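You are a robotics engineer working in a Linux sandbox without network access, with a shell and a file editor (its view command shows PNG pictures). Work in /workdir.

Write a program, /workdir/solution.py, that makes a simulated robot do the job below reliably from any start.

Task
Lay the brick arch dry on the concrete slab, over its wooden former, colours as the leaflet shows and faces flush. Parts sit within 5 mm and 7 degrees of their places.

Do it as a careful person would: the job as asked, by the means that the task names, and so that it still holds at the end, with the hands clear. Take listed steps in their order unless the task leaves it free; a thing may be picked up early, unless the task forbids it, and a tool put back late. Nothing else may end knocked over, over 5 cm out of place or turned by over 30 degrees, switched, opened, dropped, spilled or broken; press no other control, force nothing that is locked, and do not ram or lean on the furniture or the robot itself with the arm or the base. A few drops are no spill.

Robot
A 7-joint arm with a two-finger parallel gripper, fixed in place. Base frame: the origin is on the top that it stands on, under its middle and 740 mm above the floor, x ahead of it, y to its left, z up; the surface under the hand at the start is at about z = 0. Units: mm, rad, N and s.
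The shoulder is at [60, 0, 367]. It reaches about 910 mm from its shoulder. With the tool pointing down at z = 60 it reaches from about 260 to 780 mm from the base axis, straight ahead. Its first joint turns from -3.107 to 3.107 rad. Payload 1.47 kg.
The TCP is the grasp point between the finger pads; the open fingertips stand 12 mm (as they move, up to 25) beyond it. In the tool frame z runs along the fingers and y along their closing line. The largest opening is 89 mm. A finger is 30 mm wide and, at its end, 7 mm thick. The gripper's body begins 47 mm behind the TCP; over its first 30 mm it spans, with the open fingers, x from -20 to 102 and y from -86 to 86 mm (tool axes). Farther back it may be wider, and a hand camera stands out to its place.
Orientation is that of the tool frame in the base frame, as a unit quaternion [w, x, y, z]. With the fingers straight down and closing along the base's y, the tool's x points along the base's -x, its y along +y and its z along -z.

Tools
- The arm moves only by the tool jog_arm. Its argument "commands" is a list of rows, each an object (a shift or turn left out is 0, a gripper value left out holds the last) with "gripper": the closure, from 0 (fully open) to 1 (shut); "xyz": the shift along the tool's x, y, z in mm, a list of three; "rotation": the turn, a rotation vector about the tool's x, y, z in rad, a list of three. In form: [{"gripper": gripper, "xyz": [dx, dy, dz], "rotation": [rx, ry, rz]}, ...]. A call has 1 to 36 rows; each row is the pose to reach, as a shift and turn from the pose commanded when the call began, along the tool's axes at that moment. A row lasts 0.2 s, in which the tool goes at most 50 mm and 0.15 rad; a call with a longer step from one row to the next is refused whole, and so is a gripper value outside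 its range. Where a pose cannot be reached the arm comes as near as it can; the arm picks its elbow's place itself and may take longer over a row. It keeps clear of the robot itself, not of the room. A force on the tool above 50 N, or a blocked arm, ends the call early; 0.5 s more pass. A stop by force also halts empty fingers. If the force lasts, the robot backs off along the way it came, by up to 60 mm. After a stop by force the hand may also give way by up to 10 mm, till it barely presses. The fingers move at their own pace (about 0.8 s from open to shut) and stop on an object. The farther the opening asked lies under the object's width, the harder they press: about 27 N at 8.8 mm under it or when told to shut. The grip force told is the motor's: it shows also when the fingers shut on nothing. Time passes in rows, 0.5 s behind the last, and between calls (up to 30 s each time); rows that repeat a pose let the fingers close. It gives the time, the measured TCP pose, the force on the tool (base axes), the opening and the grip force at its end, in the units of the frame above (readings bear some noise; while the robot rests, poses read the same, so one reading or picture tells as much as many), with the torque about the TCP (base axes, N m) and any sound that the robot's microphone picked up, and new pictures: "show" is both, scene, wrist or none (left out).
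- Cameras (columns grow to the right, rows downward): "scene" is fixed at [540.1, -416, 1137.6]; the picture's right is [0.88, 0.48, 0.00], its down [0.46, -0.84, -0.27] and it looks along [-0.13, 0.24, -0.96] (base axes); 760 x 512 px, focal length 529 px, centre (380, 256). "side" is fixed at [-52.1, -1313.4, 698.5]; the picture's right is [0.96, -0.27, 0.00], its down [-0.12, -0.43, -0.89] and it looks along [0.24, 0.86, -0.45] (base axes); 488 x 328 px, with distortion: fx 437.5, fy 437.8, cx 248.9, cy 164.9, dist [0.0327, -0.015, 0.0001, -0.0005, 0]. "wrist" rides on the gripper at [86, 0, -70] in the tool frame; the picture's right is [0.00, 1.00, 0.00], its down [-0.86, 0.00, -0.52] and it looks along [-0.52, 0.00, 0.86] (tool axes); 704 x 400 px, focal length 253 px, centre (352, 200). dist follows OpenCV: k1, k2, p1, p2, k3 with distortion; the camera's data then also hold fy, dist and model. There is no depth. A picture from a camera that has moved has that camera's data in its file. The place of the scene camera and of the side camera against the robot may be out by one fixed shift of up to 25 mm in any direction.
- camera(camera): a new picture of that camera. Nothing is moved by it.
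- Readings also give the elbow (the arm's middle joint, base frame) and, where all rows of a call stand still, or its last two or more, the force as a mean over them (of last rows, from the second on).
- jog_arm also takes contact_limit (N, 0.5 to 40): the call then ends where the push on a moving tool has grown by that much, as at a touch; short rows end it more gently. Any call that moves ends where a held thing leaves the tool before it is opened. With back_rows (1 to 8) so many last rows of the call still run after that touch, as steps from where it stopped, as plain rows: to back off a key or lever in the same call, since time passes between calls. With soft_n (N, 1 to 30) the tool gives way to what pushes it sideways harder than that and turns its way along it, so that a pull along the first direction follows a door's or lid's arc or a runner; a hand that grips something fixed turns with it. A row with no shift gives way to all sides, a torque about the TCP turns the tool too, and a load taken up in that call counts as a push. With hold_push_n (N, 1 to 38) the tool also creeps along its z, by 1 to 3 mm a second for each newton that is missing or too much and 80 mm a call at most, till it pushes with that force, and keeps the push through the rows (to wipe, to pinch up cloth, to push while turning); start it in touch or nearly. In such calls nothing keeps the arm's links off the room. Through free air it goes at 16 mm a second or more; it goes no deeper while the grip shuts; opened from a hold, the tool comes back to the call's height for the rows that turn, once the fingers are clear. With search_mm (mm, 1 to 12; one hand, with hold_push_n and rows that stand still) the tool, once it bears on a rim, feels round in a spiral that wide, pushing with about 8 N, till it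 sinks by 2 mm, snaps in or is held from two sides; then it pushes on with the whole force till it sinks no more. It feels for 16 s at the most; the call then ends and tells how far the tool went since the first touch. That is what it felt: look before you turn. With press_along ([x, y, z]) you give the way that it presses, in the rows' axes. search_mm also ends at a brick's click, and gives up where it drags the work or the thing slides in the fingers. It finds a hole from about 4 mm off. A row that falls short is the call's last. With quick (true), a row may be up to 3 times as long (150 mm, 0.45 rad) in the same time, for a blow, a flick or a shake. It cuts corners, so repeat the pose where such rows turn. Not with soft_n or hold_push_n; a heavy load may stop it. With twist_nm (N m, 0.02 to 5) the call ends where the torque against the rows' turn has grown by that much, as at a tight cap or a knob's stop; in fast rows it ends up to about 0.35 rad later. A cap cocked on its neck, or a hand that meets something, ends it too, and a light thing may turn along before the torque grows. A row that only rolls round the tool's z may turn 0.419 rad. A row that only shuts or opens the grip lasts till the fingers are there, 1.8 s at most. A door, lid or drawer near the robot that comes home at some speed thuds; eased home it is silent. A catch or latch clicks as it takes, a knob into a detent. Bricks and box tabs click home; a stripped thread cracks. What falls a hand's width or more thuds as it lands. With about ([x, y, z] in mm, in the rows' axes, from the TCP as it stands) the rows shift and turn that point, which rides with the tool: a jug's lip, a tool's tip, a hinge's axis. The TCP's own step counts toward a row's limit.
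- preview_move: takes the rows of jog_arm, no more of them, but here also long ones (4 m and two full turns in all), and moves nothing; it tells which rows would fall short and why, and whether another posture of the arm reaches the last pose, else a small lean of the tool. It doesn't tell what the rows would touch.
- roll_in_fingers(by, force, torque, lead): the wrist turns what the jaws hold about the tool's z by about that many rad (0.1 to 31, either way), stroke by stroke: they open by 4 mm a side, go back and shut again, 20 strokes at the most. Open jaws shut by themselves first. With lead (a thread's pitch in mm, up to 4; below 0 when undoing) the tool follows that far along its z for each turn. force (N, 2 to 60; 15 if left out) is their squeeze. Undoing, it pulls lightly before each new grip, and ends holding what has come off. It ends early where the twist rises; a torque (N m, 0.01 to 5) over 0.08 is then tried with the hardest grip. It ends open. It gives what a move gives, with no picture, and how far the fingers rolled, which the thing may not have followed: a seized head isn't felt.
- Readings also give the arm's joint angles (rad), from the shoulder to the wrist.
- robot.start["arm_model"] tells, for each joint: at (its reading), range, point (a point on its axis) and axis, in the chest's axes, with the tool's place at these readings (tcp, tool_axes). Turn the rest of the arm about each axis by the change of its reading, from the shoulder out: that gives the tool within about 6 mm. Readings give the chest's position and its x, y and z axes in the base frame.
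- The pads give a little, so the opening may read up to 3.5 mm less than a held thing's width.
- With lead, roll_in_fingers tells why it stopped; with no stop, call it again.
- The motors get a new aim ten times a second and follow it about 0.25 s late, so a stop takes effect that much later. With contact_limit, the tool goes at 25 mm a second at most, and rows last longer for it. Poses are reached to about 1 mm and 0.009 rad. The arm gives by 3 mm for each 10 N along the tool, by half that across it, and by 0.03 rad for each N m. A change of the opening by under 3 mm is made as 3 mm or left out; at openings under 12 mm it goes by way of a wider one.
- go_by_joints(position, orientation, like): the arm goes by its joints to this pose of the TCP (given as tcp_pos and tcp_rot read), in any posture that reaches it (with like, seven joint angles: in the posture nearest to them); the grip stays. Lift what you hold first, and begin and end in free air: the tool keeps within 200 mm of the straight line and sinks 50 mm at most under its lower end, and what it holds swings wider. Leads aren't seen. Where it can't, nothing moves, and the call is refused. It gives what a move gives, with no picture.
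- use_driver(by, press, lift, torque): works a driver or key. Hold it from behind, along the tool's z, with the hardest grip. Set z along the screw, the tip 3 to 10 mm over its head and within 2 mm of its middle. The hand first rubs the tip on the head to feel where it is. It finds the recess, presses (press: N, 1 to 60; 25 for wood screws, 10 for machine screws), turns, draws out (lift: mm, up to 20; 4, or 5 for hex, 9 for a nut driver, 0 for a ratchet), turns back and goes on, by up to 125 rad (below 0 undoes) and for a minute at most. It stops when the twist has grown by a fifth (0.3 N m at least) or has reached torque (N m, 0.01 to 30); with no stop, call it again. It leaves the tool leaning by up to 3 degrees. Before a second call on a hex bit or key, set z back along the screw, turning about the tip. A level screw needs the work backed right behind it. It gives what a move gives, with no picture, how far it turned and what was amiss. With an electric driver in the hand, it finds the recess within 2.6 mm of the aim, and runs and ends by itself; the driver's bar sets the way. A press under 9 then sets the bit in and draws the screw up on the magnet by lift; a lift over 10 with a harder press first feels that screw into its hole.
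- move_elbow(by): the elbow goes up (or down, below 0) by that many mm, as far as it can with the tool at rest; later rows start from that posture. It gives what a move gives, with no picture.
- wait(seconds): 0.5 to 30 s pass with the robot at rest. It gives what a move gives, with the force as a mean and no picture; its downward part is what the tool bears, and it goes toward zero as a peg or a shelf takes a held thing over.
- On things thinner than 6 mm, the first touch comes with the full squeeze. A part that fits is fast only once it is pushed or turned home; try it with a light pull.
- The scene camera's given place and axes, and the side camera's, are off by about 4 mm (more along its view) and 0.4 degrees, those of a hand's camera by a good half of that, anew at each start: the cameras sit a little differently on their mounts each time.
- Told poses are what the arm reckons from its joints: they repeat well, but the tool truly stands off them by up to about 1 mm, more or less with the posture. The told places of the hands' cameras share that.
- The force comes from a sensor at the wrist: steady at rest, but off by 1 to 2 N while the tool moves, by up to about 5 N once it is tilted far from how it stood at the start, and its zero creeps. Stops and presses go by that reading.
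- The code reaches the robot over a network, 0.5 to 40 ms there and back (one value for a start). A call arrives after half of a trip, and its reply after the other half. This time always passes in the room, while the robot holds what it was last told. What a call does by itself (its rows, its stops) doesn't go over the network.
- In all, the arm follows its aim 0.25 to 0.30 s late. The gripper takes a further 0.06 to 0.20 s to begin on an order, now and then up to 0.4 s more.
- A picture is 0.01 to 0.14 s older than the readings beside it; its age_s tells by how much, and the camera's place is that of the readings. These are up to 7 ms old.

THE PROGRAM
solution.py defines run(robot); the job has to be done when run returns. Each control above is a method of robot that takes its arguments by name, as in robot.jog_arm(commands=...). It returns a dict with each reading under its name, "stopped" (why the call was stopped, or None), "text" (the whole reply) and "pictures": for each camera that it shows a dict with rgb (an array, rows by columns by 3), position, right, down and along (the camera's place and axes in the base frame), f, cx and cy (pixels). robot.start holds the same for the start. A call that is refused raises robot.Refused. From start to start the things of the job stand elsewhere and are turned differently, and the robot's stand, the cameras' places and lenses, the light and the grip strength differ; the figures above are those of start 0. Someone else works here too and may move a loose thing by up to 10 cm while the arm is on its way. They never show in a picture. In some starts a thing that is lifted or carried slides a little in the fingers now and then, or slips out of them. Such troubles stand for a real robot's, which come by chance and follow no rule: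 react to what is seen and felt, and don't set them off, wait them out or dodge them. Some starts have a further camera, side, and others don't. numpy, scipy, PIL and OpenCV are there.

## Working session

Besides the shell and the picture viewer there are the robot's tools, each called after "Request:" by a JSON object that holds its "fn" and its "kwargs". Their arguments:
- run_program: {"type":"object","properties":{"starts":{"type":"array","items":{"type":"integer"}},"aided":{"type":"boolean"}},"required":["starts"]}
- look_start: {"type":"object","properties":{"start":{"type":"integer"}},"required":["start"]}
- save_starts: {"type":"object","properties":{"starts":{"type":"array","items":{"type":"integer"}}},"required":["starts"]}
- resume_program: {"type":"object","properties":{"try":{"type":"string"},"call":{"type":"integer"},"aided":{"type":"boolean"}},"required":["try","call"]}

Start 0 reads:
t: 0.0
tcp_pos: [406.3, 119.0, 364.6]
tcp_rot: [0.0, 0.0, 1.0, 0.0]
force: [0.0, 0.0, 0.0]
torque: [0.0, 0.0, 0.0]
grip_width: 88.8
grip_force: 0.0
joint angles: [1.239, -0.541, -0.754, 2.286, -0.375, 1.288, -2.47]
elbow: [55.9, -123.0, 638.2]
chest position: [-0.1, -0.0, 367.0]
chest axes: [[1.0, 0.0004, 0.0], [-0.0004, 1.0, 0.0], [0.0, 0.0, 1.0]]
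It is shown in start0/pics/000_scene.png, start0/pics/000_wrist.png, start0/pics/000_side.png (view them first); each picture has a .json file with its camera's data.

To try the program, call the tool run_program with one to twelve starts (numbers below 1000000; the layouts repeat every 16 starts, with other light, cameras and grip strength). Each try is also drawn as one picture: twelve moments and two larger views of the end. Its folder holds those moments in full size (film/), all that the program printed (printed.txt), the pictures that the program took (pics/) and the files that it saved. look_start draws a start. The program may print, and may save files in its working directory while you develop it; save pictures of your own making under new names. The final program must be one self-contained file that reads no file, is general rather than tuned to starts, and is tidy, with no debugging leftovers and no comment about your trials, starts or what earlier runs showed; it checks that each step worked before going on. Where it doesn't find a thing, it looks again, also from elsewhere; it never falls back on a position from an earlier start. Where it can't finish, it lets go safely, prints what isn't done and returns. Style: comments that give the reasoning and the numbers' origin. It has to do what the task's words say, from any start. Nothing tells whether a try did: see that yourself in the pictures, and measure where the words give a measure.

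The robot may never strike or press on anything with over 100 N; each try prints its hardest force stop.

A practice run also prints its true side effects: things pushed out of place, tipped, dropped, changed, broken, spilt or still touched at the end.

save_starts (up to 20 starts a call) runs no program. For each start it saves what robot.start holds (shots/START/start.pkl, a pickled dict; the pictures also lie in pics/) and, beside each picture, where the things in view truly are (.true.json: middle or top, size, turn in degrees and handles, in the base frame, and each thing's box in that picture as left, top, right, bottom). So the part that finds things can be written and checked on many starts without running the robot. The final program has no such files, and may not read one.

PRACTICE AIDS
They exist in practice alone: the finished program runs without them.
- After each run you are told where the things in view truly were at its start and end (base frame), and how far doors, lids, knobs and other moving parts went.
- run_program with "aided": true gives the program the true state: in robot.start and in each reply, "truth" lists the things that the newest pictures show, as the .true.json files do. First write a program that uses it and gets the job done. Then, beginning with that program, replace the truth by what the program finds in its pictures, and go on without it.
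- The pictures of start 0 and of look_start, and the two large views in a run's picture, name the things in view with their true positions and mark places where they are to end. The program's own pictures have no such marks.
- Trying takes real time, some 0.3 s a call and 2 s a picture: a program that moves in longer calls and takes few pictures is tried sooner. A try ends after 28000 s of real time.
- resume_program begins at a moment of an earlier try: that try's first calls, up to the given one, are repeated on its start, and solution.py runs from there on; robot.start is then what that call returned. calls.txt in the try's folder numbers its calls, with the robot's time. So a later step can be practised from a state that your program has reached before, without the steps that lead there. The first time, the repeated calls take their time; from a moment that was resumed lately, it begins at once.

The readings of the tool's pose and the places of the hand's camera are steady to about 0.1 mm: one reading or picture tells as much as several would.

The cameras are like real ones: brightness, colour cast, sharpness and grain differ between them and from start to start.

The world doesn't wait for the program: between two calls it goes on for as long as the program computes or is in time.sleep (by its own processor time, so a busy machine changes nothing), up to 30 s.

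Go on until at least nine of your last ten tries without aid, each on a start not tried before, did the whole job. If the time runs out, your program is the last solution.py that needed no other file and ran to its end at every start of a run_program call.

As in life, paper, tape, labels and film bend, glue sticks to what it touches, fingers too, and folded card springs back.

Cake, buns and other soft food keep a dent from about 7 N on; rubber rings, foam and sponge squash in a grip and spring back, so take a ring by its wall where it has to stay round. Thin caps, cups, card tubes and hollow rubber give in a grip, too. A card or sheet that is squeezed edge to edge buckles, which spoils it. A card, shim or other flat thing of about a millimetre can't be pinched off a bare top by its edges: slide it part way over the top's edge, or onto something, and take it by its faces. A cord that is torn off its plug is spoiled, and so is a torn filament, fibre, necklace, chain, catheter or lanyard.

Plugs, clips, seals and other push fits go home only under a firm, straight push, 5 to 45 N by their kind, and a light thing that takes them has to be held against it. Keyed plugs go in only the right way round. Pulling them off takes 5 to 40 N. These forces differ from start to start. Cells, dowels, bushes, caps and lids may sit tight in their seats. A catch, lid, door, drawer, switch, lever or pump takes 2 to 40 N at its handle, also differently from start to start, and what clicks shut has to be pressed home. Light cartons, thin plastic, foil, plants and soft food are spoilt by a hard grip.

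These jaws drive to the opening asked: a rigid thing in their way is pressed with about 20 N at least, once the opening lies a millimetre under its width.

```bash
cd /workdir; ls -laR . | head -50; for f in start0/pics/*.json; do echo $f; cat $f; echo; done; nproc; free -g; python3 -c "import cv2, scipy, numpy; print(cv2.__version__, scipy.__version__, numpy.__version__)"; python3 --version
```

```text
.:
total 16
drwxr-xr-x  4 agent agent 4096 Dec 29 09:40 .
drwxr-xr-x 22 root  root  4096 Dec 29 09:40 ..
drwxr-xr-x  2 agent agent 4096 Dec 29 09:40 pics
drwxr-xr-x  3 agent agent 4096 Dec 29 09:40 start0

./pics:
total 8
drwxr-xr-x 2 agent agent 4096 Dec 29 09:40 .
drwxr-xr-x 4 agent agent 4096 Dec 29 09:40 ..

./start0:
total 12
drwxr-xr-x 3 agent agent 4096 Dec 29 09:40 .
drwxr-xr-x 4 agent agent 4096 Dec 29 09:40 ..
drwxr-xr-x 2 agent agent 4096 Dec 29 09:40 pics

./start0/pics:
total 1292
drwxr-xr-x 2 agent agent   4096 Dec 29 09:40 .
drwxr-xr-x 3 agent agent   4096 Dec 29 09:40 ..
-rw-r--r-- 1 agent agent    196 Jan  1  1970 000_scene.json
-rw-r--r-- 1 agent agent 600038 Jan  1  1970 000_scene.png
-rw-r--r-- 1 agent agent    275 Jan  1  1970 000_side.json
-rw-r--r-- 1 agent agent 268411 Jan  1  1970 000_side.png
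-rw-r--r-- 1 agent agent    193 Jan  1  1970 000_wrist.json
-rw-r--r-- 1 agent agent 427724 Jan  1  1970 000_wrist.png
start0/pics/000_scene.json
{"position": [540.1, -416.0, 1137.6], "right": [0.8768, 0.4808, 0.0], "down": [0.4629, -0.8441, -0.2707], "along": [-0.1302, 0.2374, -0.9627], "f": 528.6, "cx": 380.0, "cy": 256.0, "age_s": 0.042}
start0/pics/000_side.json
{"position": [-52.1, -1313.4, 698.5], "right": [0.9622, -0.2722, 0.0], "down": [-0.1228, -0.4341, -0.8925], "along": [0.2429, 0.8588, -0.4511], "f": 437.5, "cx": 248.9, "cy": 164.9, "fy": 437.8, "dist": [0.0327, -0.015, 0.0001, -0.0005, 0], "model": "radial", "age_s": 0.051}
start0/pics/000_wrist.json
{"position": [320.3, 118.9, 435.1], "right": [0.0007, 1.0, -0.0013], "down": [0.8553, 0.0001, 0.5182], "along": [0.5182, -0.0015, -0.8553], "f": 252.9, "cx": 352.0, "cy": 200.0, "age_s": 0.036}
2
               total        used        free      shared  buff/cache   available
Mem:               3           0           3           0           0           3
Swap:              0           0           0
4.12.0 1.16.1 2.3.5
Python 3.13.15
```

View /workdir/start0/pics/000_scene.png

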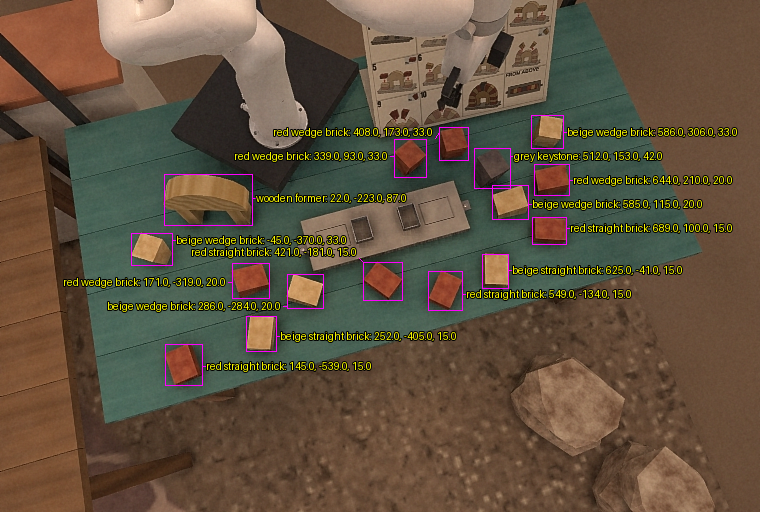

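View /workdir/start0/pics/000_wrist.png

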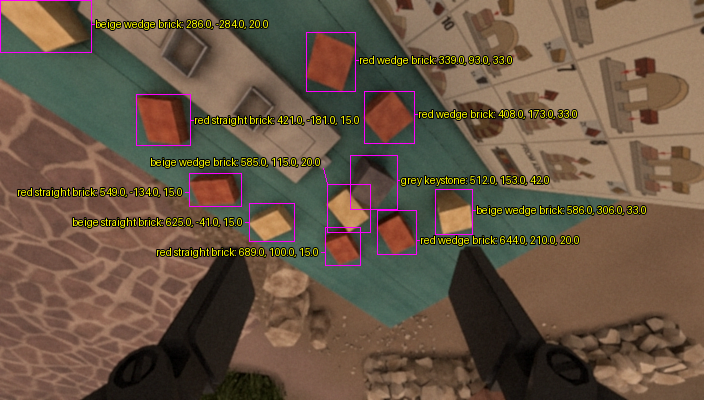

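View /workdir/start0/pics/000_side.png

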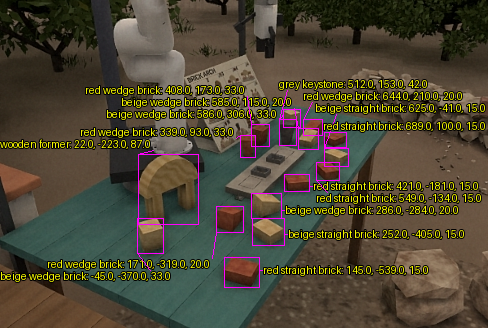

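Request:
{"fn": "save_starts", "kwargs": {"starts": [0,1,2,3,4,5,6,7,8,9,10,11,12,13,14,15]}}

```text
shots/0: start.pkl, pics/000_scene.true.json, pics/000_wrist.true.json, pics/000_side.true.json
shots/1: start.pkl, pics/000_scene.true.json, pics/000_wrist.true.json, pics/000_side.true.json
shots/2: start.pkl, pics/000_scene.true.json, pics/000_wrist.true.json, pics/000_side.true.json
shots/3: start.pkl, pics/000_scene.true.json, pics/000_wrist.true.json, pics/000_side.true.json
shots/4: start.pkl, pics/000_scene.true.json, pics/000_wrist.true.json, pics/000_side.true.json
shots/5: start.pkl, pics/000_scene.true.json, pics/000_wrist.true.json, pics/000_side.true.json
shots/6: start.pkl, pics/000_scene.true.json, pics/000_wrist.true.json, pics/000_side.true.json
shots/7: start.pkl, pics/000_scene.true.json, pics/000_wrist.true.json, pics/000_side.true.json
shots/8: start.pkl, pics/000_scene.true.json, pics/000_wrist.true.json, pics/000_side.true.json
shots/9: start.pkl, pics/000_scene.true.json, pics/000_wrist.true.json, pics/000_side.true.json
shots/10: start.pkl, pics/000_scene.true.json, pics/000_wrist.true.json, pics/000_side.true.json
shots/11: start.pkl, pics/000_scene.true.json, pics/000_wrist.true.json, pics/000_side.true.json
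shots/12: start.pkl, pics/000_scene.true.json, pics/000_wrist.true.json, pics/000_side.true.json
shots/13: start.pkl, pics/000_scene.true.json, pics/000_wrist.true.json, pics/000_side.true.json
shots/14: start.pkl, pics/000_scene.true.json, pics/000_wrist.true.json, pics/000_side.true.json
shots/15: start.pkl, pics/000_scene.true.json, pics/000_wrist.true.json, pics/000_side.true.json
```

```bash
cd /workdir; ls -R shots/0; cat shots/0/pics/000_scene.true.json; echo; python3 -c "
import pickle
d=pickle.load(open('shots/0/start.pkl','rb'))
for k,v in d.items():
    if k=='pictures':
        for c,p in v.items():
            print(c,{a:(b if a!='rgb' else b.shape) for a,b in p.items()})
    else: print(k,v)
"
```

```text
shots/0:
pics
start.pkl

shots/0/pics:
000_scene.json
000_scene.png
000_scene.true.json
000_side.json
000_side.png
000_side.true.json
000_wrist.json
000_wrist.png
000_wrist.true.json
{"time_s": 0.0, "things": [{"name": "wooden former", "centre": [22.0, -223.0, 87.0], "size": [169.0, 44.0, 175.0], "yaw": 28.0, "tilt": 0, "foot_top_z": [0.0, 175.0], "box": [164, 174, 252, 225]}, {"name": "red straight brick", "centre": [421.0, -181.0, 15.0], "size": [68.0, 50.0, 30.0], "yaw": 173.0, "tilt": 0, "foot_top_z": [0.0, 30.0], "box": [363, 262, 402, 300]}, {"name": "red straight brick", "centre": [549.0, -134.0, 15.0], "size": [68.0, 50.0, 30.0], "yaw": -86.0, "tilt": 0, "foot_top_z": [0.0, 30.0], "box": [428, 271, 462, 310]}, {"name": "beige straight brick", "centre": [252.0, -405.0, 15.0], "size": [68.0, 50.0, 30.0], "yaw": -64.0, "tilt": 0, "foot_top_z": [0.0, 30.0], "box": [246, 316, 276, 351]}, {"name": "beige straight brick", "centre": [625.0, -41.0, 15.0], "size": [68.0, 50.0, 30.0], "yaw": 117.0, "tilt": 0, "foot_top_z": [0.0, 30.0], "box": [482, 254, 508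, 288]}, {"name": "red straight brick", "centre": [145.0, -539.0, 15.0], "size": [68.0, 50.0, 30.0], "yaw": 143.0, "tilt": 0, "foot_top_z": [0.0, 30.0], "box": [165, 344, 202, 385]}, {"name": "red straight brick", "centre": [689.0, 100.0, 15.0], "size": [68.0, 50.0, 30.0], "yaw": 25.0, "tilt": 0, "foot_top_z": [0.0, 30.0], "box": [532, 217, 566, 244]}, {"name": "beige wedge brick", "centre": [286.0, -284.0, 20.0], "size": [53.0, 50.0, 66.0], "yaw": 14.0, "tilt": 80, "foot_top_z": [-11.0, 52.0], "box": [287, 274, 323, 308]}, {"name": "beige wedge brick", "centre": [585.0, 115.0, 20.0], "size": [53.0, 50.0, 66.0], "yaw": 42.0, "tilt": 80, "foot_top_z": [-11.0, 52.0], "box": [492, 185, 528, 219]}, {"name": "red wedge brick", "centre": [171.0, -319.0, 20.0], "size": [53.0, 50.0, 66.0], "yaw": 50.0, "tilt": 80, "foot_top_z": [-11.0, 52.0], "box": [232, 263, 269, 298]}, {"name": "red wedge brick", "centre": [644.0, 210.0, 20.0], "size": [53.0, 50.0, 66.0], "yaw": 34.0, "tilt": 80, "foot_top_z": [-11.0, 52.0], "box": [534, 164, 569, 195]}, {"name": "beige wedge brick", "centre": [-45.0, -370.0, 33.0], "size": [53.0, 50.0, 66.0], "yaw": -78.0, "tilt": 0, "foot_top_z": [0.0, 66.0], "box": [131, 233, 172, 265]}, {"name": "beige wedge brick", "centre": [586.0, 306.0, 33.0], "size": [53.0, 50.0, 66.0], "yaw": 108.0, "tilt": 0, "foot_top_z": [0.0, 66.0], "box": [531, 115, 563, 148]}, {"name": "red wedge brick", "centre": [339.0, 93.0, 33.0], "size": [53.0, 50.0, 66.0], "yaw": 160.0, "tilt": 0, "foot_top_z": [0.0, 66.0], "box": [394, 139, 426, 177]}, {"name": "red wedge brick", "centre": [408.0, 173.0, 33.0], "size": [53.0, 50.0, 66.0], "yaw": -48.0, "tilt": 0, "foot_top_z": [0.0, 66.0], "box": [439, 127, 468, 160]}, {"name": "grey keystone", "centre": [512.0, 153.0, 42.0], "size": [59.0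, 50.0, 84.0], "yaw": 148.0, "tilt": 0, "foot_top_z": [0.0, 84.0], "box": [474, 148, 510, 188]}]}
stopped None
text t: 0.0
tcp_pos: [406.3, 119.0, 364.6]
tcp_rot: [0.0, 0.0, 1.0, 0.0]
force: [0.0, 0.0, 0.0]
torque: [0.0, 0.0, 0.0]
grip_width: 88.8
grip_force: 0.0
joint angles: [1.239, -0.541, -0.754, 2.286, -0.375, 1.288, -2.47]
elbow: [55.9, -123.0, 638.2]
chest position: [-0.1, -0.0, 367.0]
chest axes: [[1.0, 0.0004, 0.0], [-0.0004, 1.0, 0.0], [0.0, 0.0, 1.0]]
t 0.0
tcp_pos [406.3, 119.0, 364.6]
tcp_rot [0.0, 0.0, 1.0, 0.0]
force [0.0, 0.0, 0.0]
torque [0.0, 0.0, 0.0]
grip_width 88.8
grip_force 0.0
joint angles [1.239, -0.541, -0.754, 2.286, -0.375, 1.288, -2.47]
elbow [55.9, -123.0, 638.2]
chest position [-0.1, -0.0, 367.0]
chest axes [[1.0, 0.0004, 0.0], [-0.0004, 1.0, 0.0], [0.0, 0.0, 1.0]]
scene {'position': array([ 540.1, -416. , 1137.6]), 'right': array([0.8768, 0.4808, 0.    ]), 'down': array([ 0.4629, -0.8441, -0.2707]), 'along': array([-0.1302,  0.2374, -0.9627]), 'f': 528.6, 'cx': 380.0, 'cy': 256.0, 'age_s': 0.042, 'rgb': (512, 760, 3)}
wrist {'position': array([320.3, 118.9, 435.1]), 'right': array([ 7.0e-04,  1.0e+00, -1.3e-03]), 'down': array([8.553e-01, 1.000e-04, 5.182e-01]), 'along': array([ 0.5182, -0.0015, -0.8553]), 'f': 252.9, 'cx': 352.0, 'cy': 200.0, 'age_s': 0.036, 'rgb': (400, 704, 3)}
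side {'position': array([  -52.1, -1313.4,   698.5]), 'right': array([ 0.9622, -0.2722,  0.    ]), 'down': array([-0.1228, -0.4341, -0.8925]), 'along': array([ 0.2429,  0.8588, -0.4511]), 'f': 437.5, 'cx': 248.9, 'cy': 164.9, 'fy': 437.8, 'dist': array([ 0.0327, -0.015 ,  0.0001, -0.0005,  0.    ]), 'model': 'radial', 'age_s': 0.051, 'rgb': (328, 488, 3)}
arm_model {'at': [1.23883, -0.54035, -0.75381, 2.28621, -0.37559, 1.28753, -2.47016], 'range': [[-3.05433, 3.05433], [-2.02458, 2.05949], [-3.05433, 3.05433], [-0.05236, 3.15905], [-3.05433, 3.05433], [-1.65806, 3.10669], [-3.05433, 3.05433]], 'point': [[60.0, 0.0, 0.0], [60.0, 0.0, 0.0], [10.9, -142.5, 251.3], [55.6, -123.2, 271.0], [346.6, 71.5, 244.5], [346.6, 71.5, 244.5], [406.2, 118.7, 147.5]], 'axis': [[0.0, 0.0, 1.0], [-0.9454, 0.3258, 0.0], [-0.1676, -0.4864, 0.8575], [-0.498, 0.7925, 0.3521], [0.7522, 0.5968, -0.2794], [-0.6216, 0.7833, -0.0001], [0.0001, -0.0001, -1.0]], 'slides': [False, False, False, False, False, False, False], 'tcp': [406.2, 118.7, -2.3], 'tool_axes': [[-1.0, 0.0006, -0.0001], [0.0006, 1.0, -0.0001], [0.0001, -0.0001, -1.0]]}
```

```bash
cd /workdir; mkdir -p v; python3 -c "
import cv2, numpy as np
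for g in range(4):
    ims=[cv2.imread(f'shots/{i}/pics/000_scene.png') for i in range(4*g,4*g+4)]
    print([i.shape for i in ims])
    ims=[cv2.resize(i,(760,512)) for i in ims]
    cv2.imwrite(f'v/sc{g}.png',np.vstack([np.hstack(ims[:2]),np.hstack(ims[2:])]))
for g in range(2):
    ims=[cv2.imread(f'shots/{i}/pics/000_wrist.png') for i in range(8*g,8*g+8)]
    cv2.imwrite(f'v/wr{g}.png',np.vstack([np.hstack(ims[2*k:2*k+2]) for k in range(4)]))
"
```

```text
[(512, 760, 3), (512, 760, 3), (512, 760, 3), (512, 760, 3)]
[(512, 760, 3), (512, 760, 3), (512, 760, 3), (512, 760, 3)]
[(512, 760, 3), (512, 760, 3), (512, 760, 3), (512, 760, 3)]
[(512, 760, 3), (512, 760, 3), (512, 760, 3), (512, 760, 3)]
```

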